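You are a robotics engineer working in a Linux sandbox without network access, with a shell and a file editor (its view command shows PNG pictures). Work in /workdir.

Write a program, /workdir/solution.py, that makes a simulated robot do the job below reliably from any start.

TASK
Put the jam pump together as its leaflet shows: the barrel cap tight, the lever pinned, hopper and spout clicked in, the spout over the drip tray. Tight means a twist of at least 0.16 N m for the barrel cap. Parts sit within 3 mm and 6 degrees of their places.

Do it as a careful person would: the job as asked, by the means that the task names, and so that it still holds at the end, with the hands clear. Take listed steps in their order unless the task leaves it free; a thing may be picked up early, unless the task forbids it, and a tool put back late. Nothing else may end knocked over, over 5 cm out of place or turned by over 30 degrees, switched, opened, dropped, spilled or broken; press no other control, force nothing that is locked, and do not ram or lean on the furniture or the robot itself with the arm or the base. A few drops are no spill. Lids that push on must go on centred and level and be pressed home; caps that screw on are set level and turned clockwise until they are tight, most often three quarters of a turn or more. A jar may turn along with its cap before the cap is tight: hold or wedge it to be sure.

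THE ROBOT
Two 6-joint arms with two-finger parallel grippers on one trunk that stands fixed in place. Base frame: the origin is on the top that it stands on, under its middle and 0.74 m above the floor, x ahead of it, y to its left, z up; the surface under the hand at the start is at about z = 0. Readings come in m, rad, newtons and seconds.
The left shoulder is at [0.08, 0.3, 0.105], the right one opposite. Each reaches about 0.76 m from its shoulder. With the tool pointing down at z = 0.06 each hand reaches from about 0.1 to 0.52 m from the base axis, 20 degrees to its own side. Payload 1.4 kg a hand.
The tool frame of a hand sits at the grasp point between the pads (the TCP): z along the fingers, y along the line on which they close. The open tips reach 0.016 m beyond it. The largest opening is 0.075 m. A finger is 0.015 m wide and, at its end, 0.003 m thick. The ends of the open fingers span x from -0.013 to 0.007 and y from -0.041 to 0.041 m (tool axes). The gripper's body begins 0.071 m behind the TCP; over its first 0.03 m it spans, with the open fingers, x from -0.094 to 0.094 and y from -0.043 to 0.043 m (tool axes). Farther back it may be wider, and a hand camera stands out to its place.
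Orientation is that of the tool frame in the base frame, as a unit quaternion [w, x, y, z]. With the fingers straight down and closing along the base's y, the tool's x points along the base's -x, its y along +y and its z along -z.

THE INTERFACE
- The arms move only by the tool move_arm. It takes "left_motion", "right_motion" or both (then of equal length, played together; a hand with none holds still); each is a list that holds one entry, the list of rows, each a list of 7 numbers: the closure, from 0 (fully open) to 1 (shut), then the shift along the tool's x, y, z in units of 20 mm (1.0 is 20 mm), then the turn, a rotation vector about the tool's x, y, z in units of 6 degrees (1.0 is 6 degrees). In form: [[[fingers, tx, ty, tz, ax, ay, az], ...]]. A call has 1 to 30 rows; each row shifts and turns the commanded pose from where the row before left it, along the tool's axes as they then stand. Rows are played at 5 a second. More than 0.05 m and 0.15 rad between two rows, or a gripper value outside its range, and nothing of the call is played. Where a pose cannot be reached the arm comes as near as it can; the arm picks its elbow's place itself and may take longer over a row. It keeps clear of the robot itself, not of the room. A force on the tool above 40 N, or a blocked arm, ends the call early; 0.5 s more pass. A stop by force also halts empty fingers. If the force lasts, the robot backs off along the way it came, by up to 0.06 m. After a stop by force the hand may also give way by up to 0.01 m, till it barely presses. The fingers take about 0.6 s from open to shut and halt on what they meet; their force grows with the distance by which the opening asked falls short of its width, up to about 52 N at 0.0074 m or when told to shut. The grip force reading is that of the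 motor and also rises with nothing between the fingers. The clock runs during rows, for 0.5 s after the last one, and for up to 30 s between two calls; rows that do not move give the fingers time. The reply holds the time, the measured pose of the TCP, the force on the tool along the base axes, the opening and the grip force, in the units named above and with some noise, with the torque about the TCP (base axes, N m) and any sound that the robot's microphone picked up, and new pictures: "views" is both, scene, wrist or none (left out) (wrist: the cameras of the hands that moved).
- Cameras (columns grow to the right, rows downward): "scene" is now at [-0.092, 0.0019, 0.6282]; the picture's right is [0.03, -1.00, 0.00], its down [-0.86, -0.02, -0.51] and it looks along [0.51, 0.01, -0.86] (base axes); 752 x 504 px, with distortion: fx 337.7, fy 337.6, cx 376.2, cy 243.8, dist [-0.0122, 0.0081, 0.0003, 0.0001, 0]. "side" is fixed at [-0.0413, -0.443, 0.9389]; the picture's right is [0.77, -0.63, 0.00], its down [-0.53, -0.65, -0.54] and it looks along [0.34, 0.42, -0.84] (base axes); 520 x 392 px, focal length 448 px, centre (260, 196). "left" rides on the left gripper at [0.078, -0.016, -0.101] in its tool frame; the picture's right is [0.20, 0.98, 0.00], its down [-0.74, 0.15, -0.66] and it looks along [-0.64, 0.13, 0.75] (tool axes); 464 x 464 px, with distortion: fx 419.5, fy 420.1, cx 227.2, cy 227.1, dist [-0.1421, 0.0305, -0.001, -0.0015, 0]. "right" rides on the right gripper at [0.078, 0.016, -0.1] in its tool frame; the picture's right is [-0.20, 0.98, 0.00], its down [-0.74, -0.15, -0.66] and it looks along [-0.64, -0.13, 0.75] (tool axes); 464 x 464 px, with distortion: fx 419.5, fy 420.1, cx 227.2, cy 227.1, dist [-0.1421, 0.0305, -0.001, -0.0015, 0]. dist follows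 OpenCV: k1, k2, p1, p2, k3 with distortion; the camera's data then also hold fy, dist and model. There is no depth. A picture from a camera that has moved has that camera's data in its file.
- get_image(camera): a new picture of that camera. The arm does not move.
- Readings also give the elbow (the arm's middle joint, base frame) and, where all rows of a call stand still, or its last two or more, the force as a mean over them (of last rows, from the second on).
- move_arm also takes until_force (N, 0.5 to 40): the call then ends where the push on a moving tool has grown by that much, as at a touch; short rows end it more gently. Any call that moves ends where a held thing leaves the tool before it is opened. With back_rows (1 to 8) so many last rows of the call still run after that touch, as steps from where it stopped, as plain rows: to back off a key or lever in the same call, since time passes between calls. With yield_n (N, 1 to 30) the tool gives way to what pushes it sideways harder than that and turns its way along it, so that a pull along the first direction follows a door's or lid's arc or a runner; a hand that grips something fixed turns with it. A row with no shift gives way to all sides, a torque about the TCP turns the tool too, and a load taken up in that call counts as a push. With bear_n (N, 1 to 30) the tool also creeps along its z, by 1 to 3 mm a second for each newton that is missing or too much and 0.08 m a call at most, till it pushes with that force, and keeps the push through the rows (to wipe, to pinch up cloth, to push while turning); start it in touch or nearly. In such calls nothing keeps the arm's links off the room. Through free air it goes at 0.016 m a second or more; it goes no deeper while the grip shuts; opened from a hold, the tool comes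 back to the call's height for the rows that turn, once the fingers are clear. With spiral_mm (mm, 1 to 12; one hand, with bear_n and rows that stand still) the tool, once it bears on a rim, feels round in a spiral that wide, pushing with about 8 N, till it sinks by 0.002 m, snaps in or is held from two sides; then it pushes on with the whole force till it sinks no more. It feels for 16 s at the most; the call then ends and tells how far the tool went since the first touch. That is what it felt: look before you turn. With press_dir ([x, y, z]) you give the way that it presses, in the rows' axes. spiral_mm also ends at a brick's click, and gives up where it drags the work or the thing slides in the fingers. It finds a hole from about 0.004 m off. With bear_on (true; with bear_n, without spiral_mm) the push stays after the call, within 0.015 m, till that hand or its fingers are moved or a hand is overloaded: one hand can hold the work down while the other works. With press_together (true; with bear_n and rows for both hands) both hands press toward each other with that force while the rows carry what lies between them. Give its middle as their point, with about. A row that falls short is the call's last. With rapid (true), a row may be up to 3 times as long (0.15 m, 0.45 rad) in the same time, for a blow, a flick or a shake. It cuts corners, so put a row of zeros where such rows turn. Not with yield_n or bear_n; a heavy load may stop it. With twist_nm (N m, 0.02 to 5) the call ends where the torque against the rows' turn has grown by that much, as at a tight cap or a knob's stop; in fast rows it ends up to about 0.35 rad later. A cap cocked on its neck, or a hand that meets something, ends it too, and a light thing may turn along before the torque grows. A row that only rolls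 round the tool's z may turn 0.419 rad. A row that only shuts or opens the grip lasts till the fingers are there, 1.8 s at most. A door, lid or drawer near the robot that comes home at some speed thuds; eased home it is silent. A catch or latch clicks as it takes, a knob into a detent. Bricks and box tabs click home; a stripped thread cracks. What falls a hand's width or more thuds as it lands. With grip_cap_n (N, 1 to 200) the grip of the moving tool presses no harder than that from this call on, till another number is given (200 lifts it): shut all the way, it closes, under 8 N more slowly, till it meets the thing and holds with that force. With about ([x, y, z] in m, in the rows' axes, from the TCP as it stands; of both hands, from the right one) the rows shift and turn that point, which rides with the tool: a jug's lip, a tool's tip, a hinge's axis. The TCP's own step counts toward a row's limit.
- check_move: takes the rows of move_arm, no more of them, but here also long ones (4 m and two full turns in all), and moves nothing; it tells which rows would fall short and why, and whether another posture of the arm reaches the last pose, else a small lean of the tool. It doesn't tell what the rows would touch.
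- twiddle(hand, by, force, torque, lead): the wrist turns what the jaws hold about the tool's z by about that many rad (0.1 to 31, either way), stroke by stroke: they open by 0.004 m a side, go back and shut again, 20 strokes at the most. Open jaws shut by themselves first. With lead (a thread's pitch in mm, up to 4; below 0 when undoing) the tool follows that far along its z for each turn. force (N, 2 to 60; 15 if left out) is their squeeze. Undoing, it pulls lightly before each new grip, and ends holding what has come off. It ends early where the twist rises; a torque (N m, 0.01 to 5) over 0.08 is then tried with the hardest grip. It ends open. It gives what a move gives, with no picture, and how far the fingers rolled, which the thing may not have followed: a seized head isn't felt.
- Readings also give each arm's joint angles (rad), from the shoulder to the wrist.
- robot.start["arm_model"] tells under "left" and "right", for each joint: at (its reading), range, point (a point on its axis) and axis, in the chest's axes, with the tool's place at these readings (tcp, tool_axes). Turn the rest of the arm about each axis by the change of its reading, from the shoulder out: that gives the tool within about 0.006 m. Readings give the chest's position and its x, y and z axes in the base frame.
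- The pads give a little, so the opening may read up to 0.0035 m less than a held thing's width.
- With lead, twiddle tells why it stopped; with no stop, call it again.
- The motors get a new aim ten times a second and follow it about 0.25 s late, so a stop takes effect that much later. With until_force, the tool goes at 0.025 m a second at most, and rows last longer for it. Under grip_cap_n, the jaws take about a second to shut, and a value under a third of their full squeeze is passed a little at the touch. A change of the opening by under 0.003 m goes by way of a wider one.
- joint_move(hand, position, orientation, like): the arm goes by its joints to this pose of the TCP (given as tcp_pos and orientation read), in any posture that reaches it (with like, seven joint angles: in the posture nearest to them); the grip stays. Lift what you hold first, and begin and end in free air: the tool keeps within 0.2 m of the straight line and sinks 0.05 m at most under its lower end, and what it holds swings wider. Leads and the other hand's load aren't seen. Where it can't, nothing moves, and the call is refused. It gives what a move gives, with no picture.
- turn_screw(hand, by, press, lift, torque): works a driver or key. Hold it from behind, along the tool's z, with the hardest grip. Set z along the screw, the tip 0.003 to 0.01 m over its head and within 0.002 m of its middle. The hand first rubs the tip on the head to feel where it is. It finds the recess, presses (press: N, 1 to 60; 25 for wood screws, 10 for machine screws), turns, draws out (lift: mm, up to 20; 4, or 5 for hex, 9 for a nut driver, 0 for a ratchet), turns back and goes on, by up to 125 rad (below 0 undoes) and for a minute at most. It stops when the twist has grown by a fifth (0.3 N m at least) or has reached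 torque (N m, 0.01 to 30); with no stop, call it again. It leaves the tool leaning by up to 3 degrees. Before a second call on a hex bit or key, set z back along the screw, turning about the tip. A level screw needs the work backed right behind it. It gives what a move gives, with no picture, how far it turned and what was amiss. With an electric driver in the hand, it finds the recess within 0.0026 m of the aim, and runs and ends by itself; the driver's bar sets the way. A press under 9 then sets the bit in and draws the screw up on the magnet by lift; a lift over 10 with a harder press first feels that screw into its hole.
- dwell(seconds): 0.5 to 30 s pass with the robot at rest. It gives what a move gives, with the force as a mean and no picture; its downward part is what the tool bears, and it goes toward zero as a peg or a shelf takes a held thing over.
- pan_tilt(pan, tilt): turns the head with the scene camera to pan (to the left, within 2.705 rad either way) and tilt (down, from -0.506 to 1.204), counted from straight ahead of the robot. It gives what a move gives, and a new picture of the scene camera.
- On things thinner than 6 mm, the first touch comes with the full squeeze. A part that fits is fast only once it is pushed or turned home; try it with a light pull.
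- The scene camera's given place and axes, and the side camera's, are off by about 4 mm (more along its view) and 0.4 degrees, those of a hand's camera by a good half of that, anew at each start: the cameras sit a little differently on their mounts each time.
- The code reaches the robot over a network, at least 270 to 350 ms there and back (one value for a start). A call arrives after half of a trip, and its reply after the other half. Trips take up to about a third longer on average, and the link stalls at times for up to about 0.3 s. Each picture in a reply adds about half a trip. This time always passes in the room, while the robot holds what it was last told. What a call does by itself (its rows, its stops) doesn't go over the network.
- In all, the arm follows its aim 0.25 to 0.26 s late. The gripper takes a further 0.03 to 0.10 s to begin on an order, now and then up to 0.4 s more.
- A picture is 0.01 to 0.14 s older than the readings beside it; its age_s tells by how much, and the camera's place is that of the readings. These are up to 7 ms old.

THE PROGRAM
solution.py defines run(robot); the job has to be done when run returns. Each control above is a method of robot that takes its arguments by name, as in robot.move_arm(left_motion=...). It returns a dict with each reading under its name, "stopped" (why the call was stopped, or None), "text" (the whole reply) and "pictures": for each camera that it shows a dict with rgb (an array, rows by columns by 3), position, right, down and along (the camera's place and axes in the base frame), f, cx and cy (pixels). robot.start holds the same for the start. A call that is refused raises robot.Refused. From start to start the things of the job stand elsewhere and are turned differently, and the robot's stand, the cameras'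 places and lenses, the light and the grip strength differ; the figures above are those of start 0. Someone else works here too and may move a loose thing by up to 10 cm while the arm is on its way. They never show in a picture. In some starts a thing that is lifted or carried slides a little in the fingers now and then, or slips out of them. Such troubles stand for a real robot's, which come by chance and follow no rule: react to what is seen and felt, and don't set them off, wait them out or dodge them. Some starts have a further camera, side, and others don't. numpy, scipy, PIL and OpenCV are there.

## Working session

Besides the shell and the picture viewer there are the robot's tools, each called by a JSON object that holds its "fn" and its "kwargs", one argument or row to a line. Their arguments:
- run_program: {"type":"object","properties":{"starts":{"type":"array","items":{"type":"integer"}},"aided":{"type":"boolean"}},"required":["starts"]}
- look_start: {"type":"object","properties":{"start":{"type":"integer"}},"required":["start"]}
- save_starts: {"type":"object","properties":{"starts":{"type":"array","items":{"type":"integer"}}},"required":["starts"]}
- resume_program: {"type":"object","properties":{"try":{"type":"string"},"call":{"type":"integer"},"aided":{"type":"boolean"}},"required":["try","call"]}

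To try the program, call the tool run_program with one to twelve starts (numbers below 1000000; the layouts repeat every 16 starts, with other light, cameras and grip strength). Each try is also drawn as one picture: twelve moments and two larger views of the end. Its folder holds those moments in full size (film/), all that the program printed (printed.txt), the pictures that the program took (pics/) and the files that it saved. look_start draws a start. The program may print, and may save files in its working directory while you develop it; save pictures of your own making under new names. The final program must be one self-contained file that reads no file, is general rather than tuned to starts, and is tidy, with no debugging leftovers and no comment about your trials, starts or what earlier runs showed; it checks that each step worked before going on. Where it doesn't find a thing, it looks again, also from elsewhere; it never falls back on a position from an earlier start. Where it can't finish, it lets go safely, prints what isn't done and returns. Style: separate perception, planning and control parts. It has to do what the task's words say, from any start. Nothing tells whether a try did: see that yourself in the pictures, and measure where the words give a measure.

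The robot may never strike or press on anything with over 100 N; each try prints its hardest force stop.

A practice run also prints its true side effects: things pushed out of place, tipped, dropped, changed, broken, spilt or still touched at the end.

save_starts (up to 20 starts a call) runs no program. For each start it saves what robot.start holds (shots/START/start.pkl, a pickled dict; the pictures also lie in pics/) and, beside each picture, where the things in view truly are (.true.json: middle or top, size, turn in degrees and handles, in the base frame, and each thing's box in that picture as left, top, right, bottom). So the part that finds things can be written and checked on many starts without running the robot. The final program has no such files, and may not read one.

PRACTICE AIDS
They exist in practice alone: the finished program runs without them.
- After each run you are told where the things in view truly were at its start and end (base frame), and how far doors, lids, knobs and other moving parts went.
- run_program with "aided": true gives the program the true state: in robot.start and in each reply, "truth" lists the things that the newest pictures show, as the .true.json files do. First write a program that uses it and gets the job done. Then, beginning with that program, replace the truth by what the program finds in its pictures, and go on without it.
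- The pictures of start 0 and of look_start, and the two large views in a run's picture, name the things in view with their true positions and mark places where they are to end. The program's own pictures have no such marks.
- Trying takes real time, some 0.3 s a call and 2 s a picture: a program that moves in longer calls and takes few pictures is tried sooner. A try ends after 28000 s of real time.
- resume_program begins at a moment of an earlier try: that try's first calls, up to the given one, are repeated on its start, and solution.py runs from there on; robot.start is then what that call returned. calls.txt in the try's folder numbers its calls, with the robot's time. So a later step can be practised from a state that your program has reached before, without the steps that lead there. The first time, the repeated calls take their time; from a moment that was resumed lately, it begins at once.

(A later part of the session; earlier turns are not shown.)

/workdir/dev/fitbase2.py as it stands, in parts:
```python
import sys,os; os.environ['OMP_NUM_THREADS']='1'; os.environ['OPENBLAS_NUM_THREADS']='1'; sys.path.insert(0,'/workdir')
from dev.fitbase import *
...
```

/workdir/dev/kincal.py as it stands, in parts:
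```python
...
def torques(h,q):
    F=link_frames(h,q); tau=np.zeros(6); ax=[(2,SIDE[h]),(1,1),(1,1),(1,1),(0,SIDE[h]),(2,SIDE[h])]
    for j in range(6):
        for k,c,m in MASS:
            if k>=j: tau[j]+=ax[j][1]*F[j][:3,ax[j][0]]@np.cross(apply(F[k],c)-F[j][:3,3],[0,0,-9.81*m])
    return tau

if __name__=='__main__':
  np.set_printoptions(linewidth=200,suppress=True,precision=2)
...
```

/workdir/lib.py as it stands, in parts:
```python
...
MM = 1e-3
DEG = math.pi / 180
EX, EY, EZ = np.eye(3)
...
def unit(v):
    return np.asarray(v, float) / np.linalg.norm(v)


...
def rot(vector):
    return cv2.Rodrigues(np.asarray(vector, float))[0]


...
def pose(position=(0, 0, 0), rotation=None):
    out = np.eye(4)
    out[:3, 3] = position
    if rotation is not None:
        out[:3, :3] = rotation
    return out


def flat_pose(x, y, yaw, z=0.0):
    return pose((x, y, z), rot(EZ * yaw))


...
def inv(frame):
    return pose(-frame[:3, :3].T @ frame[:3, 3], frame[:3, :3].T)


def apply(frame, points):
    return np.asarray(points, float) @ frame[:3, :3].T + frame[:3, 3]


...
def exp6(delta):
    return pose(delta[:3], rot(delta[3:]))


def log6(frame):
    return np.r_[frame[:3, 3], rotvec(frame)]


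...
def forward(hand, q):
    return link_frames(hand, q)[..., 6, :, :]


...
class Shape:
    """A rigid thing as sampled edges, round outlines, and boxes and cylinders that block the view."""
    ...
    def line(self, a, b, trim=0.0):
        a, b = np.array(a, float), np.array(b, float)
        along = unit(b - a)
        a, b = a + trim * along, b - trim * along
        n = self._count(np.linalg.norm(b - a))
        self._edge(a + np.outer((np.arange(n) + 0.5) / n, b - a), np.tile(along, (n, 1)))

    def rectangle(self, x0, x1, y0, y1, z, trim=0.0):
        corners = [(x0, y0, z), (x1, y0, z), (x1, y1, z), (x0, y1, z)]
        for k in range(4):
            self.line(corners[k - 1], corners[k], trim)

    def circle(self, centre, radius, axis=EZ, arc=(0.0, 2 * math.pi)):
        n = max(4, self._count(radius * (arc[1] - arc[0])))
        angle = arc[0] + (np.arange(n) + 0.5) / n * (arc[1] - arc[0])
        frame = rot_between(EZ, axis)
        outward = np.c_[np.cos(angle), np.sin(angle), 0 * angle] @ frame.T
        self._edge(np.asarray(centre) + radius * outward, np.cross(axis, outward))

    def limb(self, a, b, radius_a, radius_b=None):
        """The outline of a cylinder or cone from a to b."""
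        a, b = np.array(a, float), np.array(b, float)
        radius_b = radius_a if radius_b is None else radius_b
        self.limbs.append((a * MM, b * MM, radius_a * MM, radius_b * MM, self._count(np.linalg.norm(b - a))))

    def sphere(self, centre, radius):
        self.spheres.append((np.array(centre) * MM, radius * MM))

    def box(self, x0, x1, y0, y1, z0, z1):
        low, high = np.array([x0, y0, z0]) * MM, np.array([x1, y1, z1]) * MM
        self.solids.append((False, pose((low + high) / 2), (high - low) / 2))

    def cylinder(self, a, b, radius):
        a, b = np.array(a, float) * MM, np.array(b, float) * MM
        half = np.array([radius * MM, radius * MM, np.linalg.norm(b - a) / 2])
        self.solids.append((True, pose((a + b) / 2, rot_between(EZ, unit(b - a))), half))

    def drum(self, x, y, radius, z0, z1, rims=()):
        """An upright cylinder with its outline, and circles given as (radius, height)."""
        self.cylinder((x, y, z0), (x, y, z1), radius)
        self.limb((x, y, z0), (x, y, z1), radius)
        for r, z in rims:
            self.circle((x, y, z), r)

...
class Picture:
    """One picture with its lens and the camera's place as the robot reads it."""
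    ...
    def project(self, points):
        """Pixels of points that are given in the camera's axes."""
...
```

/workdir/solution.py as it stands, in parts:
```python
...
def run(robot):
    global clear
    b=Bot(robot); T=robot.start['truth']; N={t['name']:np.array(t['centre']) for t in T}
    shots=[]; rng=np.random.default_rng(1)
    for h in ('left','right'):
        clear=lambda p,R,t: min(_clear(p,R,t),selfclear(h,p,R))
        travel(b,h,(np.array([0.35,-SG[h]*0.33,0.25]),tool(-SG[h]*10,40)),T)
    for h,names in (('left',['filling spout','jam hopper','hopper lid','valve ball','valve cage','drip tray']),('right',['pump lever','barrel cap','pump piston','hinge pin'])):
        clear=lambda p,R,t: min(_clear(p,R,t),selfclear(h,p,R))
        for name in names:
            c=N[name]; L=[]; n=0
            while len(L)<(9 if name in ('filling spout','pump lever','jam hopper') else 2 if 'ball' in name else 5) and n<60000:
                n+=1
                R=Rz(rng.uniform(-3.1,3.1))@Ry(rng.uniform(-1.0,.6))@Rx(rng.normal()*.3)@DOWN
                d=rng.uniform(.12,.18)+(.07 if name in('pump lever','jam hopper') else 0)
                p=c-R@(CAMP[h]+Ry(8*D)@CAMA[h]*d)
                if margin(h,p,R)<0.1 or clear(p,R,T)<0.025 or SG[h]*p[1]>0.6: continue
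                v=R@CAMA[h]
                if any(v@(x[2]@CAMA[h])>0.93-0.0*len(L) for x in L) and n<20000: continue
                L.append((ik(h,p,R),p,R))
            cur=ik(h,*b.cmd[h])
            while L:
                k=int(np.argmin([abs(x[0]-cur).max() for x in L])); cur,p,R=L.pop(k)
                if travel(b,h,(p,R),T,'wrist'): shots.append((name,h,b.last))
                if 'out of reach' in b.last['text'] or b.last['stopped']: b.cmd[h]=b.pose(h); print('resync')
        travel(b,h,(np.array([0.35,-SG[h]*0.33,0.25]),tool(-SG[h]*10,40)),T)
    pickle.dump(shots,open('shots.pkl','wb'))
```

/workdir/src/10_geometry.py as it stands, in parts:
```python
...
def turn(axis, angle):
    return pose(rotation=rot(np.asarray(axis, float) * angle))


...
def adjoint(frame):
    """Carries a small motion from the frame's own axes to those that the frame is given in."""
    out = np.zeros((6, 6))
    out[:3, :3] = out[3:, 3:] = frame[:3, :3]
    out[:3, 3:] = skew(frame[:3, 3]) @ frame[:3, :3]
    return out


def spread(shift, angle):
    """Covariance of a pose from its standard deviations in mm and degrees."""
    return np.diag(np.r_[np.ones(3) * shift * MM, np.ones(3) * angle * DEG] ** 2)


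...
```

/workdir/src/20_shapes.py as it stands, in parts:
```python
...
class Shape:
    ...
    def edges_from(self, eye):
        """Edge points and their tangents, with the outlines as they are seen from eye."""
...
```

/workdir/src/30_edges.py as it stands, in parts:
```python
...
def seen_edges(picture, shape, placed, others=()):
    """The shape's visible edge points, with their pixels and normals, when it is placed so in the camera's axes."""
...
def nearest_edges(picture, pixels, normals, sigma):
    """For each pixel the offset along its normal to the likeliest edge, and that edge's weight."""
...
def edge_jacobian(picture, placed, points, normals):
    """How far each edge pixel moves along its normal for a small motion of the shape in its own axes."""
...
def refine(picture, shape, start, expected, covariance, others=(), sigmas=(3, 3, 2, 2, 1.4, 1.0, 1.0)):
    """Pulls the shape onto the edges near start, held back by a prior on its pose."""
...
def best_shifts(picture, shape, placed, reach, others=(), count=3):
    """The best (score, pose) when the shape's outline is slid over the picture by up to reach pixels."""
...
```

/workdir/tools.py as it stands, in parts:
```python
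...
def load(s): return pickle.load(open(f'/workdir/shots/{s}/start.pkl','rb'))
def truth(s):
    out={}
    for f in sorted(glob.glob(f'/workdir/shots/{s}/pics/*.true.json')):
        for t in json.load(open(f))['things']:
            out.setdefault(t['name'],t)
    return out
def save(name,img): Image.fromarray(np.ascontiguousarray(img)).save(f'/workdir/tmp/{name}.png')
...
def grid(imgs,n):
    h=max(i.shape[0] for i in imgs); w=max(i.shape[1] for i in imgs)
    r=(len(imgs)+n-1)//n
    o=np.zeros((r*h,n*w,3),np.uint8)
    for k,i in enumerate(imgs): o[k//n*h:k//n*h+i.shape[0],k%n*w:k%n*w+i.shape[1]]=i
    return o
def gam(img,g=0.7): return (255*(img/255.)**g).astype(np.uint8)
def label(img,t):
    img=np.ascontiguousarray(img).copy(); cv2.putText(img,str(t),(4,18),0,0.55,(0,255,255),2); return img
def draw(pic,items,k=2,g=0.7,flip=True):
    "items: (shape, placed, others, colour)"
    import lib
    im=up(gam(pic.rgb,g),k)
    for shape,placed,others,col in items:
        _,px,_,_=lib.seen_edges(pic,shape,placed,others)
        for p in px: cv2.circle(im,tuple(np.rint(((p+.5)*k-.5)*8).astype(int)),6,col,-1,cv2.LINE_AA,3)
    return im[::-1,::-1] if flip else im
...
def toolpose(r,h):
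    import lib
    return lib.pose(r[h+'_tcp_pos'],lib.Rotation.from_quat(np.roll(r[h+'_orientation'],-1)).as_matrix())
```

View /workdir/tmp/a.png

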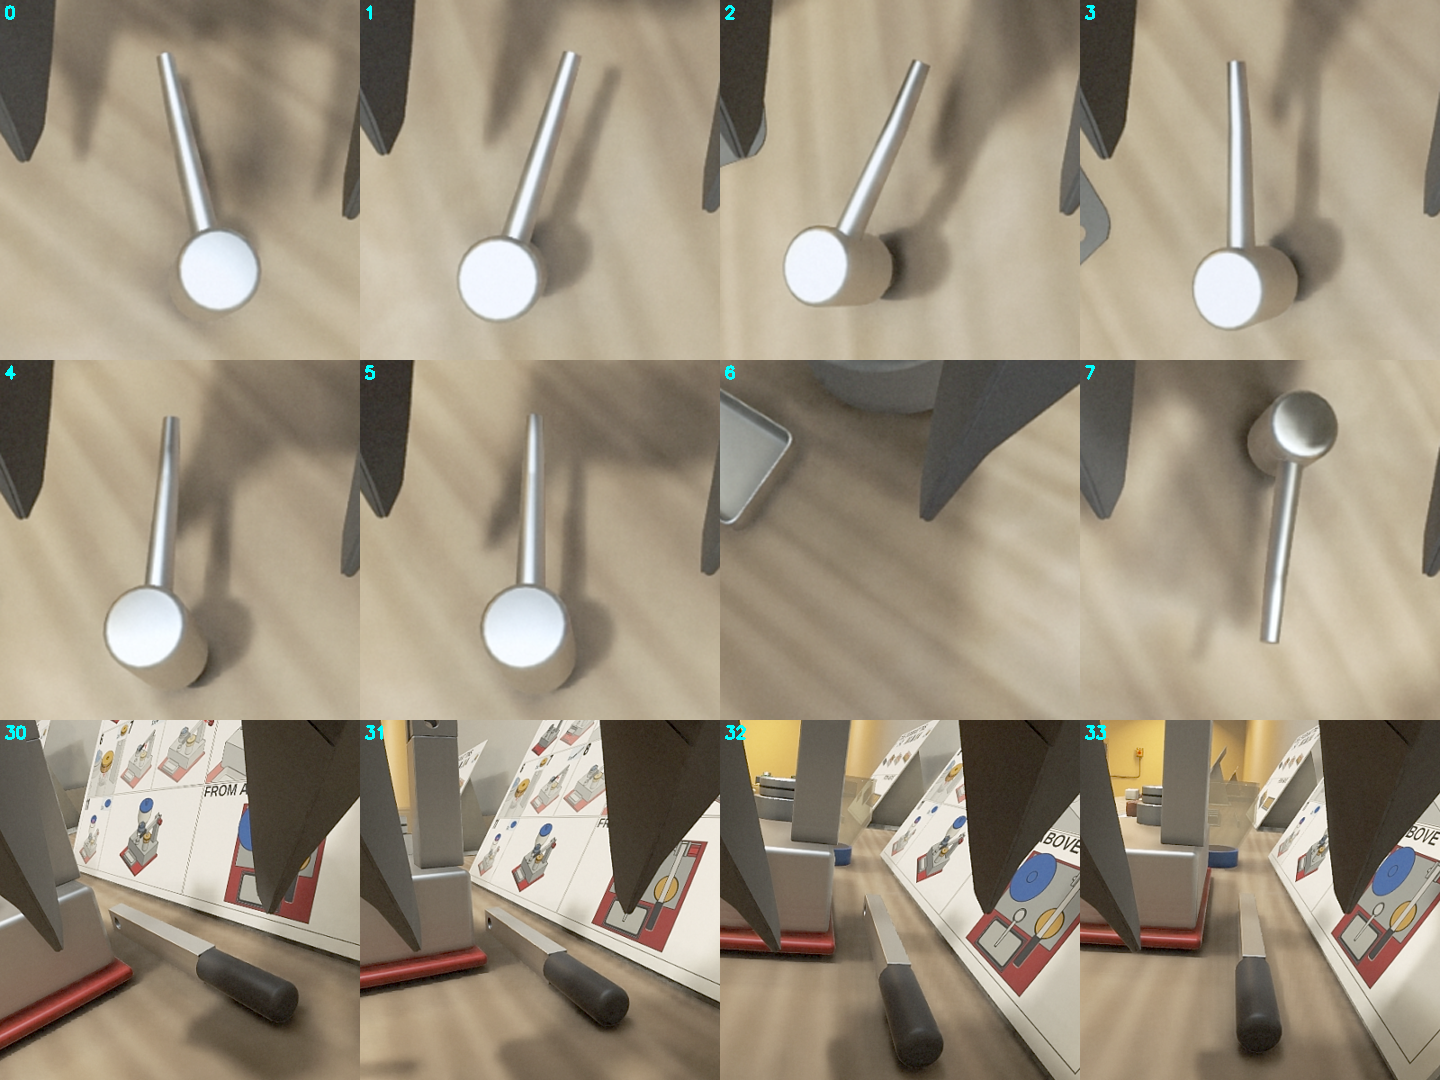

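```bash
cd /workdir && python3 -c "
from tools import *
import lib
S=pickle.load(open('runs/007_start4/shots.pkl','rb'));S5=pickle.load(open('runs/005_start0/shots.pkl','rb'))
def crop(S,T,i,half,n=None):
    _,h,r=S[i]; n=n or _; pic=lib.Picture(r['pictures'][h]); c=pic.project(lib.apply(lib.inv(pic.frame),T[n]['centre']))
    c=np.clip(c,half,463-half).astype(int)
    return label(cv2.resize(gam(pic.rgb,.55)[c[1]-half:c[1]+half,c[0]-half:c[0]+half][::-1,::-1],(290,290),interpolation=cv2.INTER_CUBIC),i)
T=truth(4);T0=truth(0)
save('a',grid([crop(S,T,i,150) for i in (9,12,15)]+[crop(S5,T0,i,200,'jam hopper') for i in (9,10)]+[crop(S5,T0,i,200,'hopper lid') for i in (12,13)]+[crop(S,T,i,100) for i in (20,23)]+[crop(S5,T0,14,100,'valve cage')]+[crop(S,T,i,180) for i in (26,28)]+[crop(S,T,i,110) for i in (39,42)]+[crop(S5,T0,35,110,'barrel cap')]+[crop(S,T,i,140) for i in (44,47)]+[crop(S,T,i,110) for i in (49,52)]+[crop(S5,T0,30,110,'hinge pin')],5))
"

```

```text
(no output)
```

View /workdir/tmp/a.png

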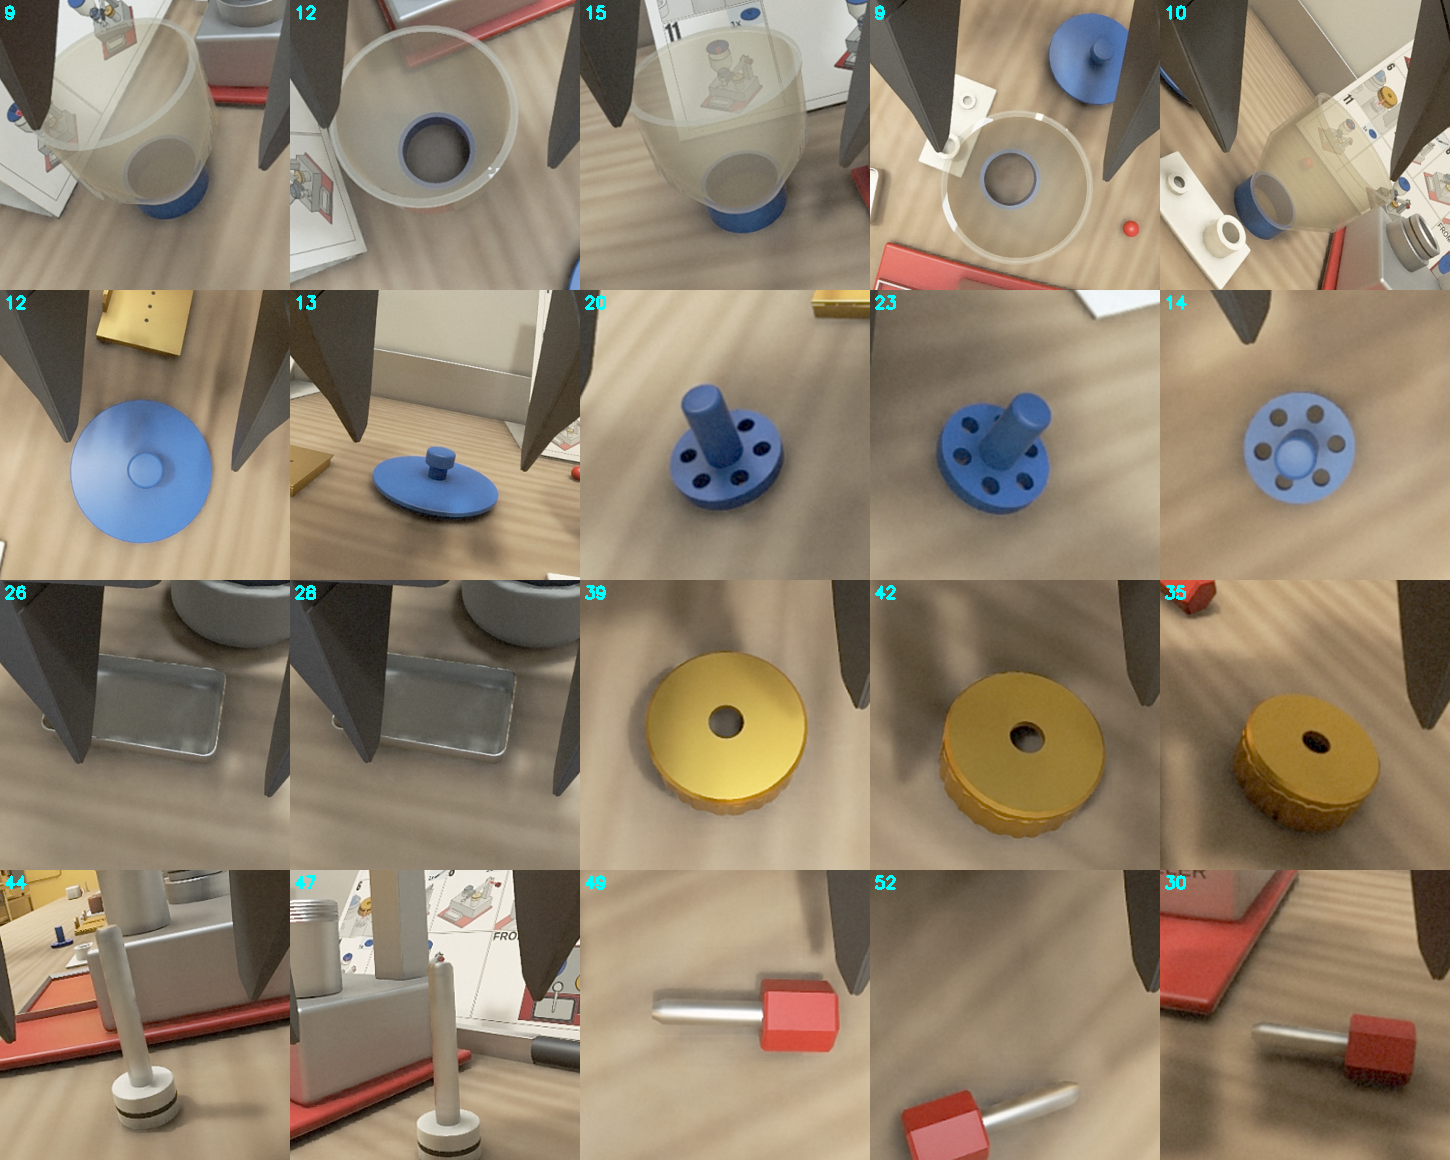

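```bash
cd /workdir && python3 -c "
from tools import *
import lib
S=pickle.load(open('runs/007_start4/shots.pkl','rb'))
r=S[3][2]
print({k:v for k,v in r.items() if k.startswith('left')}); print({k:v for k,v in r['pictures']['left'].items() if k!='rgb'})
import numpy as np
E=[]
for n,h,r in S:
    q=np.delete(r[h+'_joint angles'],2)-[0,0,0,0,np.pi/2,0]
    E.append(lib.log6(lib.inv(lib.forward(h,q))@toolpose(r,h)))
print(np.mean(E,0)*1000,np.std(E,0)*1000)
for s in range(16):
    t=truth(s); b=t['jam pump base']; l=t.get('leaflet'); 
    print(s,b['centre'][:2],b['yaw'],l and (np.round(np.subtract(l['centre'],b['centre'])[:2],3),l['yaw'],l['size']), load(s)['chest position'], [k for k in t if k in('locking bar','tin carrier')])
"

```

```text
{'left_tcp_pos': [0.1716, 0.1603, 0.0673], 'left_orientation': [-0.303, -0.357, 0.883, 0.017], 'left_contact_force': [-1.5, 0.3, 0.4], 'left_ft_torque': [0.0, -0.03, 0.0], 'left_width': 0.075, 'left_grasp_force': 0.1, 'left_joint angles': [0.34, 0.136, 0.0, 2.178, 1.333, 1.204, 1.014], 'left_elbow': [0.113, 0.281, 0.3672], "left joints allow a turn about the tool's z of": [3.316, -1.047]}
{'position': array([0.192 , 0.1176, 0.1861]), 'right': array([-0.7222,  0.5981,  0.3473]), 'down': array([0.6786, 0.7099, 0.1886]), 'along': array([-0.1338,  0.3719, -0.9185]), 'f': 419.5, 'cx': 227.2, 'cy': 227.1, 'fy': 420.1, 'dist': array([-0.1421,  0.0305, -0.001 , -0.0015,  0.    ]), 'model': 'radial', 'age_s': 0.045}
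[ 0.01068486  0.03982653 -0.00152308  0.02470577  0.12220761 -0.0040108 ] [0.21293937 0.23455509 0.24208598 1.09337285 0.96964522 0.94584406]
0 [0.371, 0.003] -85.0 (array([0.258, 0.017]), -90.0, [0.42, 0.193, 0.265]) [-0.0, 0.0001, 0.105] []
1 [0.319, 0.053] -84.0 (array([ 0.246, -0.038]), -87.0, [0.42, 0.193, 0.265]) [0.0001, 0.0001, 0.1048] []
2 [0.36, 0.02] -90.0 (array([0.269, 0.   ]), -90.0, [0.42, 0.193, 0.265]) [-0.0, -0.0, 0.1052] []
3 [0.366, 0.115] -87.0 (array([0.263, 0.005]), -90.0, [0.42, 0.193, 0.265]) [-0.0, -0.0, 0.105] []
4 [0.36, 0.02] -90.0 (array([0.269, 0.   ]), -90.0, [0.42, 0.193, 0.265]) [-0.0001, -0.0001, 0.1049] []
5 [0.391, -0.074] -99.0 (array([ 0.231, -0.021]), -90.0, [0.42, 0.193, 0.265]) [-0.0002, 0.0, 0.105] []
6 [0.401, -0.093] -80.0 (array([0.228, 0.013]), -90.0, [0.42, 0.193, 0.265]) [-0.0, -0.0001, 0.1048] []
7 [0.36, 0.02] -90.0 (array([0.268, 0.022]), -90.0, [0.42, 0.193, 0.265]) [0.0, -0.0001, 0.1051] []
8 [0.329, -0.317] -88.0 (array([0.251, 0.101]), -89.0, [0.42, 0.193, 0.265]) [-0.0, -0.0, 0.1051] []
9 [0.374, 0.041] -94.0 (array([0.232, 0.039]), -94.0, [0.42, 0.193, 0.265]) [0.0001, 0.0001, 0.1051] []
10 [0.356, 0.008] -86.0 (array([0.232, 0.031]), -87.0, [0.42, 0.193, 0.265]) [-0.0, 0.0001, 0.1049] []
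11 [0.354, -0.179] -86.0 (array([ 0.258, -0.003]), -90.0, [0.42, 0.193, 0.265]) [-0.0001, -0.0001, 0.1051] []
12 [0.383, 0.041] -88.0 (array([0.244, 0.064]), -91.0, [0.42, 0.193, 0.265]) [0.0, 0.0001, 0.1051] []
13 [0.25, 0.161] -94.0 None [-0.0, -0.0, 0.1049] []
14 [0.351, 0.024] -83.0 (array([ 0.263, -0.015]), -90.0, [0.42, 0.193, 0.265]) [-0.0001, 0.0001, 0.105] []
15 [0.376, -0.38] -86.0 None [0.0, -0.0001, 0.105] ['tin carrier', 'locking bar']
```

```bash
cd /workdir && cat > dev/models.py <<'EOF'
import sys,os; os.environ['OMP_NUM_THREADS']='1'; os.environ['OPENBLAS_NUM_THREADS']='1'; sys.path.insert(0,'/workdir')
from tools import *
from lib import *
np.set_printoptions(linewidth=200,suppress=True,precision=2)
def rbox(s,x0,x1,y0,y1,z0,z1,r,low=False):
    s.box(x0+r,x1-r,y0+r,y1-r,z0,z1); s.box(x0,x1,y0+r,y1-r,z0+r*low,z1-r); s.box(x0+r,x1-r,y0,y1,z0+r*low,z1-r)
    c=[(x0+r,y0+r),(x1-r,y0+r),(x1-r,y1-r),(x0+r,y1-r)]
    for k in range(4):
        for z in [z1-r]+[z0+r]*low: s.limb((*c[k-1],z),(*c[k],z),r)
        if not low: s.limb((*c[k],z0+r),(*c[k],z1-r),r)
def O(p): return type('P',(),p)
def base(p):
    g=O(p); s=Shape(2.5)
    rbox(s,g.pfront,g.prear,-g.py,g.py,0,g.pz,g.pr,True); rbox(s,g.bx0,g.bx1,-g.by,g.by,g.pz,g.bz,g.br)
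    s.rectangle(g.fx0,g.fx1,g.fy0,g.fy1,g.fz,1); s.rectangle(g.fx0+g.fw,g.fx1-g.fw,g.fy0+g.fw,g.fy1-g.fw,g.fz,1)
    s.spacing=2
    s.drum(g.nx,g.ny,g.nR,g.bz,g.nzs,[(g.nR,g.nzs),(g.nR,g.bz)]); s.drum(g.nx,g.ny,g.nro,g.nzs,g.nz2,[(g.nr,g.nz),(g.nri,g.nz),(g.nro,g.nz2)])
    s.drum(g.ax,g.ay,g.aR,g.bz,g.az2,[(g.ar,g.az),(g.ari,g.az),(g.aR,g.bz)])
    s.drum(g.sx,g.sy,g.sR,g.bz,g.sz,[(g.sr,g.sz),(g.sri,g.sz),(g.sR,g.bz)])
    s.box(g.ox0,g.ox1,g.oy0,g.oy1,g.bz,g.oz)
    for y0,y1 in ((g.oy0,g.oy0+g.oc),(g.oy1-g.oc,g.oy1)): s.box(g.ox0,g.ox1,y0,y1,g.oz,g.ot2)
    for x in (g.ox0,g.ox1):
        for y in (g.oy0,g.oy1): s.line((x,y,g.bz),(x,y,g.ot2))
    for y in (g.oy0+g.oc,g.oy1-g.oc): s.line((g.ox0,y,g.oz),(g.ox0,y,g.ot2))
    for y,d in ((g.oy0,1),(g.oy1,-1)):
        s.circle((g.hx,y,g.hz),g.hr,EY); s.line((g.ox0,y,g.ot),(g.ox1,y,g.ot)); s.line((g.ox0,y+d*g.ow,g.ot),(g.ox1,y+d*g.ow,g.ot))
        s.line((g.ox0,y,g.bz),(g.ox1-5,y,g.bz))
    s.line((g.ox0,g.oy0,g.oz),(g.ox0,g.oy1,g.oz)); s.line((g.ox0,g.oy0,g.bz),(g.ox0,g.oy1,g.bz))
    return s
def rrect(s,a,b,r,z):
    for k,(x,y) in enumerate(((1,1),(-1,1),(-1,-1),(1,-1))):
        s.circle((x*(a-r),y*(b-r),z),r,arc=(k*np.pi/2,(k+1)*np.pi/2))
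    for d in (-1,1): s.line((d*a,r-b,z),(d*a,b-r,z)); s.line((r-a,d*b,z),(a-r,d*b,z))
def tray(p):
    g=O(p); s=Shape(2); rrect(s,g.a,g.b,g.r,g.h); rrect(s,g.a-g.w,g.b-g.w,g.r-g.w,g.h); rrect(s,g.a2,g.b2,g.r,g.z0)
    s.box(-g.a+1,g.a-1,-g.b+1,g.b-1,0,g.h-.5); return s
def ball(p):
    g=O(p); s=Shape(); s.sphere((0,0,g.r),g.r); return s
def cage(p):
    g=O(p); s=Shape(1.2); s.drum(0,0,g.r,0,g.h,[(g.r,g.h),(g.r,g.z0)]); s.drum(0,0,g.sr,g.h,g.top-1,[(g.tr,g.top)]); return s
def piston(p):
    g=O(p); s=Shape(1.2); s.drum(0,0,g.r,1,g.h,[(g.r,g.h),(g.r0,g.z0),(g.ro,g.o0),(g.ro,g.o1)]); s.drum(0,0,g.sr,g.h,g.top-1,[(g.tr,g.top)]); return s
def cap(p):
    g=O(p); s=Shape(1.5); s.drum(0,0,g.r,0,g.h2,[(g.r,g.z0)]); s.drum(0,0,g.tr,g.h2,g.h,[(g.tr,g.h),(g.hr,g.h)]); return s
def lever(p):
    g=O(p); s=Shape(2); w=g.w/2
    s.box(g.x0,g.x1,-w,w,g.z0,g.z1); s.rectangle(g.x0,g.x1,-w,w,g.z1,.5)
    for d in (-w,w): s.line((g.x0,d,g.z0),(g.x1,d,g.z0)); s.line((g.x1,d,g.z0),(g.x1,d,g.z1)); s.circle((0,d,g.hz),g.hr,EY)
    s.cylinder((g.xe+1,0,g.zc),(g.x0,0,g.zc),g.r); s.limb((g.xe+3,0,g.zc),(g.x0-2,0,g.zc),g.r); s.circle((g.xe,0,g.zc),g.re,EX); s.circle((g.xh,0,g.zc),g.r,EX)
    return s
def pin(p):
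    g=O(p); s=Shape(1.2); c=[(g.R*np.cos(a),g.zc+g.R*np.sin(a)) for a in np.arange(6)*np.pi/3]
    for k in range(6):
        s.line((c[k][0],-g.L,c[k][1]),(c[k][0],0,c[k][1]),1.5)
        for y in (-g.L,0): s.line((c[k][0],y,c[k][1]),(c[k-1][0],y,c[k-1][1]),1)
    for a in (0,60,120): s.solids.append((False,pose(np.array((0,-g.L/2,g.zc))*MM,rot(EY*a*DEG)),np.array([g.R/2,g.L/2,g.R*.866])*MM))
    s.cylinder((0,0,g.zc),(0,g.y1,g.zc),g.r); s.limb((0,0,g.zc),(0,g.y1,g.zc),g.r); s.limb((0,g.y1,g.zc),(0,g.y2,g.zc),g.r,g.r2); s.circle((0,g.y2,g.zc),g.r2,EY)
    return s
def spout(p):
    g=O(p); s=Shape(1.5); s.drum(0,0,g.r,g.z0,g.h-1,[(g.tr,g.h),(g.r,g.z0)]); s.drum(0,0,g.sr,0,g.z0,[(g.sr,0)])
    a,b,c=(-g.r,0,g.za),(g.xb,0,g.zb),(g.xc,0,g.zc)
    s.limb(a,b,g.ra,g.rb); s.limb(b,c,g.rb,g.rc); s.cylinder(a,b,g.rb); s.cylinder(b,c,g.rc); s.circle(c,g.rc,unit(np.subtract(c,b))); return s
def hopper(p):
    g=O(p); s=Shape(2); s.drum(0,0,g.r,0,g.h,[(g.r,g.z0),(g.r,g.h),(g.ri,g.h)])
    s.limb((0,0,g.h),(0,0,g.z1),g.rc,g.R); s.limb((0,0,g.z1),(0,0,g.top),g.R); s.circle((0,0,g.top),g.R2); s.circle((0,0,g.top),g.Ri); return s
def lid(p):
    g=O(p); s=Shape(2); s.drum(0,0,g.R,g.z0,g.z1,[(g.R,g.z0),(g.R,g.z1)]); s.spacing=1.2
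    s.drum(0,0,g.nr,g.z2,g.z3); s.drum(0,0,g.kr,g.z3,g.top-1,[(g.kr,g.z3),(g.tr,g.top)]); return s
MAKE={'jam pump base':base,'drip tray':tray,'valve ball':ball,'valve cage':cage,'pump piston':piston,'barrel cap':cap,'pump lever':lever,'hinge pin':pin,'filling spout':spout,'jam hopper':hopper,'hopper lid':lid}
P0={'drip tray':dict(a=26,b=48,r=6,h=17,w=1.5,a2=25,b2=47,z0=.5),'valve ball':dict(r=8),'valve cage':dict(r=17.3,h=8,z0=.3,sr=6,top=30,tr=5.5),
'pump piston':dict(r=13,h=16,r0=12.5,z0=.5,ro=13.1,o0=6.5,o1=9.5,sr=4,top=80,tr=3.3),'barrel cap':dict(r=24.7,h2=14,z0=.3,tr=23.7,h=18,hr=5.2),
'pump lever':dict(w=10,x0=-93,x1=10,z0=1,z1=17,hz=9,hr=4,xe=-152,zc=9,r=9,re=7,xh=-94),'hinge pin':dict(R=11,zc=9.53,L=22,r=3.5,y1=28,y2=33,r2=2),
'filling spout':dict(r=11,z0=12,h=41,tr=10.3,sr=7,za=33,xb=-45,zb=31,xc=-61,zc=26,ra=3.5,rb=3.5,rc=2.5),
'jam hopper':dict(r=25.5,h=20,z0=.3,ri=22,z1=62,rc=24,R=46,top=104,R2=46,Ri=43),'hopper lid':dict(R=48,z0=7,z1=9,nr=6,z2=15,z3=23,kr=11,top=33,tr=10.3)}
_P=pickle.load(open('/workdir/tmp/ba2.pkl','rb'))[0]
P0['jam pump base']={k:float(v)*1.012 for k,v in _P.items() if k not in('noz','nr3','nz3','ar3','az3','sr3','sz3','owall')}|dict(pr=2,br=4,pfront=-98,py=98)
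def truepose(t):
    n=t['name']; yaw=t['yaw']*DEG; off=0
    if n in('jam pump base','drip tray'): yaw+=np.pi/2
    if n=='pump lever': yaw+=np.pi/2; off=(.0715,0,0)
    if n=='hinge pin': yaw+=np.pi/2; off=(0,-.0055,0)
    if n=='filling spout': yaw+=np.pi/2; off=(.0255,0,0)
    return flat_pose(*t['centre'][:2],yaw)@pose(off)
MOUNT={'left':exp6(np.array([0.0781,-0.0161,-0.1006,-0.5994,-0.4877,1.304])),'right':exp6(np.array([0.0781,0.0163,-0.0996,-0.514,-0.633,1.6898]))}
def qof(r,h): return np.delete(r[h+'_joint angles'],2)-[0,0,0,0,np.pi/2,0]
def mask(pic,cam_in_tool,w,grow=5):
    m=np.zeros(pic.rgb.shape[:2],np.uint8); T=inv(cam_in_tool)
    sl=[(16,-7.5,6.5,2.1),(0,-19.5,7.4,4.3),(-14,-30,8,6.3),(-32,-43,8.5,13.5),(-52,-60,9,21.5),(-62,-68,9,25)]
    for d in (-1,1):
        R=[np.array([(x,d*(w*500+y),z) for x,y in ((x0,0),(x1,0),(x1,t),(x0,t*.3))])*MM for z,x0,x1,t in sl]
        for a,b in zip(R,R[1:]):
            cv2.fillConvexPoly(m,cv2.convexHull(np.rint(pic.project(apply(T,np.r_[a,b]))).astype(np.int32)),1)
    rack=np.array([(x,y,z) for x,z in ((9,-61),(9,-69),(-30,-61)) for y in np.linspace(-70,70,15)])*MM
    cv2.fillConvexPoly(m,cv2.convexHull(np.rint(pic.project(apply(T,rack))).astype(np.int32)),1)
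    return cv2.dilate(m,cv2.getStructuringElement(cv2.MORPH_ELLIPSE,(2*grow+1,)*2))>0
if __name__=='__main__':
    S=pickle.load(open('runs/007_start4/shots.pkl','rb')); T=truth(4); ims=[]
    for i in (0,3,9,23,26,30,39,44,49):
        n,h,r=S[i]; pic=Picture(r['pictures'][h]); pic.blocked=mask(pic,MOUNT[h],r[h+'_width'])
        im=draw(pic,[(MAKE[k](P0[k]),inv(pic.frame)@truepose(T[k]),(),(0,255,0)) for k in MAKE],k=1,flip=False)
        im[ndimage.binary_dilation(pic.blocked)&~pic.blocked]=(255,0,255); ims.append(label(im[::-1,::-1],i))
    save('a',cv2.resize(grid(ims,3),None,fx=.8,fy=.8,interpolation=cv2.INTER_AREA))
EOF
python3 dev/models.py
```

```text
(no output)
```

View /workdir/tmp/a.png

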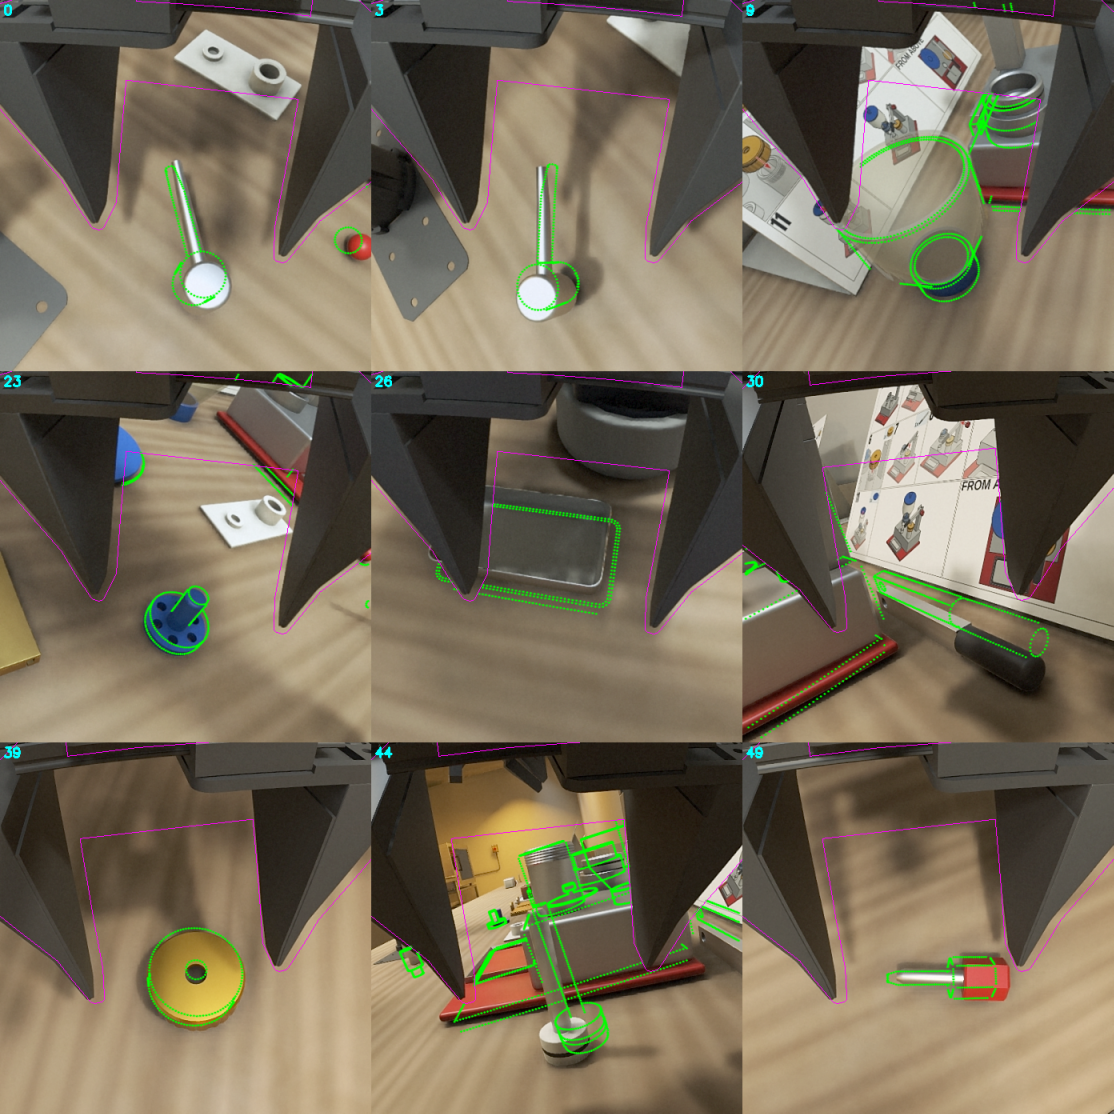

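```bash
cd /workdir && sed -i 's/((9,-61),(9,-69),(-30,-61))/((12,-61),(12,-75),(-3,-61))/' dev/models.py && cat > dev/bundle.py <<'EOF'
import sys; sys.path.insert(0,'/workdir')
from dev.models import *
from dev.kincal import torques
# arm params: 6 offsets, 6 compliance, 6 mount
def camera(h,q,tau,a,slop): return forward(h,q+a[:6]+a[6:12]*tau+slop[:6])@exp6(a[12:18])@MOUNT[h]
ASIG=np.r_[np.ones(6)*3*DEG,np.ones(6)*2*DEG,np.ones(3)*2.5*MM,np.ones(3)*.3*DEG]
class View:
    def __init__(s,r,h,start):
        s.h=h; s.start=start; s.q=qof(r,h); s.tau=torques(h,s.q); s.pic=Picture(r['pictures'][h]); s.pic.blocked=mask(s.pic,MOUNT[h],r[h+'_width'],7); s.slop=np.zeros(6); s.use=[]; s.r={k:v for k,v in r.items() if k!='pictures'}
class World:
    def __init__(s):
        s.P={k:dict(v) for k,v in P0.items()}; s.arm={}; s.poses={}; s.views=[]; s.fixed={'jam pump base':('pfront','py')}; s.slopsig=.4*DEG; s.dp={}; s.dimsig=2.
    def add(s,r,h,start):
        v=View(r,h,start); s.views.append(v); s.arm.setdefault((start,h),np.zeros(18))
        for n,t in truth(start).items():
            if n in MAKE: s.poses.setdefault((start,n),truepose(t)); s.dp.setdefault((start,n),np.zeros(3))
        return v
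    def cam(s,v,a=None,slop=None): return camera(v.h,v.q,v.tau,s.arm[v.start,v.h] if a is None else a,v.slop if slop is None else slop)
    def obj(s,v,n,d=None):
        d=s.dp[v.start,n] if d is None else d; return s.poses[v.start,n]@flat_pose(*d)
    def shapes(s): s.sh={k:MAKE[k](s.P[k]) for k in MAKE}
    def others(s,v,n,C): return [(s.sh[k],inv(C)@s.obj(v,k),1*MM) for k in MAKE if k!=n and (v.start,k) in s.poses and k in('jam pump base','pump piston')]
    def step(s,sigma,free=()):
        s.shapes(); idx={}; N=0
        def alloc(k,n):
            nonlocal N; idx[k]=np.arange(N,N+n); N+=n
        names={n:[k for k in s.P[n] if k not in s.fixed.get(n,())] if n in free else [] for n in MAKE}
        for n in MAKE: alloc(n,len(names[n]))
        for k in s.arm: alloc(('a',k),18)
        for k in s.dp: alloc(('p',k),3)
        for j,v in enumerate(s.views): alloc(j,6)
        H=np.zeros((N,N)); b=np.zeros(N)
        def prior(k,sig,val): H[idx[k],idx[k]]+=1/sig**2; b[idx[k]]-=val/sig**2
        for n in MAKE: prior(n,s.dimsig,np.array([s.P[n][k]-P0[n][k] for k in names[n]]))
        for k in s.arm: prior(('a',k),ASIG,s.arm[k])
        for k in s.dp: prior(('p',k),np.array([.0003,.0003,.3*DEG]) if 'base' in k[1] else np.array([.001,.001,.5*DEG]),s.dp[k])
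        shs={n:[MAKE[n]({**s.P[n],k:s.P[n][k]+1e-3}) for k in names[n]] for n in MAKE}
        for j,v in enumerate(s.views):
            prior(j,s.slopsig,v.slop); C=s.cam(v); a=s.arm[v.start,v.h]; v.sup={}
            if not v.use: continue
            JC=np.array([log6(inv(C)@s.cam(v,a=a+1e-5*e)) for e in np.eye(18)]).T/1e-5; JC=np.c_[JC,JC[:,:6]]
            for n in v.use:
                t=inv(C)@s.obj(v,n); pts,px,nm,keep=seen_edges(v.pic,s.sh[n],t,s.others(v,n,C))
                if len(px)<8: continue
                off,w=nearest_edges(v.pic,px,nm,sigma); v.sup[n]=w.mean(); J6=edge_jacobian(v.pic,t,pts,nm)
                Jd=np.zeros((len(px),len(names[n])))
                for k,s2 in enumerate(shs[n]):
                    q=s2.edges_from(inv(t)[:3,3])[0]
                    if len(q)==len(keep): Jd[:,k]=((v.pic.project(apply(t,q[keep]))-px)*nm).sum(1)/1e-3
                J=np.c_[Jd,-J6@adjoint(inv(t))@JC,J6[:,[0,1,5]]]; I=np.r_[idx[n],idx['a',(v.start,v.h)],idx[j],idx['p',(v.start,n)]]
                H[np.ix_(I,I)]+=J.T*w@J; b[I]+=J.T*w@off
        x=np.linalg.solve(H,b)
        for n in MAKE:
            for k,d in zip(names[n],x[idx[n]]): s.P[n][k]+=d
        for k in s.arm: s.arm[k]=s.arm[k]+x[idx['a',k]]
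        for k in s.dp: s.dp[k]=s.dp[k]+x[idx['p',k]]
        for j,v in enumerate(s.views): v.slop=v.slop+x[idx[j]]
    def absorb(s,v,n,placed,info):
        "set the view's slop so that the shape lands where the fit put it"
        for _ in range(3):
            C=s.cam(v); t=inv(C)@s.obj(v,n)
            J=np.array([log6(inv(t)@inv(s.cam(v,slop=v.slop+1e-5*e))@s.obj(v,n)) for e in np.eye(6)]).T/1e-5
            v.slop=v.slop+np.linalg.solve(J.T@info@J+np.eye(6)/(1.5*DEG)**2,J.T@info@log6(inv(t)@placed)-v.slop/(1.5*DEG)**2)
    def search(s,v,n,reach,wide=1.):
        v.slop=np.zeros(6); C=s.cam(v); t0=inv(C)@s.obj(v,n); sh=s.sh[n]; cov=adjoint(inv(t0))@spread(4*wide,1*wide)@adjoint(inv(t0)).T; oth=s.others(v,n,C)
        c=[x for a in ((-3,-1.5,0,1.5,3) if wide>1 else (-1,0,1)) for dz in ((-8,0,8) if wide>1 else (0,)) for x in best_shifts(v.pic,sh,pose((0,0,dz*MM))@turn(EZ,a*DEG)@t0,reach,oth,count=2)]
        if not c: return None
        c.sort(key=lambda x:-x[0]); f=max((refine(v.pic,sh,x[1],t0,cov,oth,sigmas=sg) for x in c[:4] for sg in ((5,5,4,4,3,3,3,2,2,2,1.4,1.4,1,1),)),key=lambda f:f.support)
        s.absorb(v,n,f.placed,f.information); return f
    def dump(s,name):
        pickle.dump((s.P,s.arm,s.dp,[(v.slop,v.use) for v in s.views]),open(f'tmp/{name}.pkl','wb'))
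    def restore(s,name):
        s.P,s.arm,s.dp,L=pickle.load(open(f'tmp/{name}.pkl','rb'))
        for v,(a,b) in zip(s.views,L): v.slop,v.use=a,b
        s.shapes()
def world():
    W=World()
    for run,start in (('006',4),('007',4),('005',0)):
        for n,h,r in pickle.load(open(f'runs/{run}_start{start}/shots.pkl','rb')):
            if h in HANDS and h+'_width' in r: W.add(r,h,start).name=n
    W.shapes(); return W
B='jam pump base'
if __name__=='__main__':
    W=world(); V=W.views[:60]
    for rnd in range(3):
        for v in V:
            f=W.search(v,B,50 if rnd==0 else 16,3. if rnd==0 else 1.); v.use=[B] if f and f.support>.55 else []
        W.slopsig=(1.,.5,.3)[rnd]*DEG
        for sg in (3,3,2,2,1.5,1.5,1,1): W.step(sg,[B] if rnd else [])
        print(np.array([v.sup.get(B,0) for v in V]))
        for h in HANDS:
            a=W.arm[4,h]; print(h,a[:6]/DEG,a[6:12]/DEG,a[12:15]/MM,a[15:]/DEG,'slop',np.array([v.slop for v in V if v.h==h and v.use]).std(0)/DEG)
    print({k:round(float(x),1) for k,x in W.P[B].items()},W.dp[4,B]*1000); W.dump('w1')
EOF
time python3 dev/bundle.py
```

```text
[0.75 0.66 0.76 0.77 0.73 0.77 0.74 0.69 0.72 0.75 0.72 0.77 0.71 0.74 0.78 0.77 0.7  0.82 0.75 0.77 0.8  0.78 0.81 0.81 0.77 0.79 0.74 0.72 0.74 0.73 0.74 0.8  0.71 0.73 0.77 0.78 0.83 0.85 0.77
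 0.81 0.78 0.68 0.78 0.69 0.76 0.77 0.84 0.79 0.77 0.79 0.86 0.77 0.8  0.76 0.73 0.71 0.83 0.59 0.62 0.75]
left [ 0.1  -0.22 -1.64  0.97  1.93  1.08] [ 0.    0.1   0.34 -0.48  0.08  0.  ] [ 0.17 -1.34  2.28] [0.2  0.27 0.  ] slop [0.41 0.65 0.71 0.7  0.47 0.43]
right [ 1.98 -2.03  7.73 -5.51  0.56 -1.51] [ 0.   -0.01 -1.12  3.02  0.14  0.  ] [-0.52  1.98 -7.  ] [-0.63 -0.3  -0.04] slop [0.89 1.24 1.73 1.63 1.08 1.04]
[0.74 0.66 0.77 0.78 0.78 0.77 0.75 0.73 0.77 0.76 0.73 0.76 0.74 0.74 0.78 0.8  0.78 0.82 0.78 0.77 0.76 0.81 0.82 0.78 0.83 0.83 0.72 0.75 0.74 0.72 0.82 0.83 0.78 0.76 0.77 0.8  0.85 0.87 0.79
 0.81 0.82 0.66 0.75 0.73 0.75 0.81 0.86 0.82 0.81 0.78 0.87 0.9  0.82 0.84 0.79 0.82 0.84 0.83 0.86 0.78]
left [-0.22 -0.01 -2.08  0.75  1.77  1.07] [ 0.    0.1   0.41 -0.3   0.24  0.  ] [ 0.16 -1.19  3.82] [0.18 0.38 0.  ] slop [0.29 0.42 0.61 0.63 0.29 0.33]
right [ 1.8  -1.63  7.66 -6.05  0.17 -2.26] [ 0.    0.02 -1.04  1.66  0.42  0.  ] [ 1.14 -0.11 -7.86] [-0.62 -0.21 -0.02] slop [0.37 0.42 0.71 0.73 0.45 0.46]
[0.75 0.68 0.79 0.81 0.8  0.78 0.78 0.73 0.76 0.75 0.77 0.77 0.76 0.75 0.77 0.8  0.76 0.84 0.81 0.79 0.77 0.84 0.84 0.76 0.84 0.83 0.73 0.75 0.73 0.75 0.82 0.83 0.79 0.77 0.83 0.8  0.87 0.87 0.79
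 0.81 0.82 0.73 0.75 0.79 0.74 0.78 0.87 0.83 0.8  0.77 0.87 0.91 0.85 0.85 0.8  0.83 0.85 0.84 0.87 0.78]
left [-0.53  0.2  -2.54  0.65  1.61  0.87] [ 0.    0.09  0.49 -0.3   0.04  0.  ] [-0.32 -1.4   4.16] [0.13 0.29 0.01] slop [0.22 0.34 0.43 0.44 0.22 0.27]
right [ 1.68 -1.63  5.98 -5.89 -0.02 -2.44] [ 0.    0.03 -0.75  1.17  0.46  0.  ] [ 0.63 -0.77 -6.37] [-0.43 -0.16 -0.02] slop [0.27 0.28 0.55 0.57 0.26 0.34]
{'pz': 7.1, 'prear': 82.7, 'bx0': -25.0, 'bx1': 92.1, 'by': 88.3, 'bz': 56.2, 'fx0': -94.7, 'fx1': -32.8, 'fy0': -38.9, 'fy1': 67.3, 'fw': 2.0, 'fz': 13.3, 'nx': 54.2, 'ny': 52.5, 'nz': 89.1, 'nr': 23.0, 'nri': 17.6, 'nro': 23.0, 'nz2': 89.1, 'nR': 27.0, 'nzs': 73.5, 'ax': 5.2, 'ay': -52.3, 'az': 107.2, 'ar': 18.9, 'ari': 15.8, 'aR': 19.3, 'az2': 106.3, 'sx': -10.2, 'sy': 14.2, 'sz': 71.2, 'sr': 12.9, 'sri': 8.8, 'sR': 13.0, 'ox0': 68.8, 'ox1': 96.0, 'oy0': -66.1, 'oy1': -38.4, 'oz': 137.0, 'ot': 161.8, 'oc': 7.2, 'ot2': 162.9, 'hx': 80.7, 'hz': 145.9, 'hr': 4.3, 'pr': 0.9, 'br': 1.5, 'ow': 4.8, 'pfront': -98.0, 'py': 98.0} [ 4.41  1.89 22.28]
real	4m52.378s
user	4m50.791s
sys	0m1.434s
```

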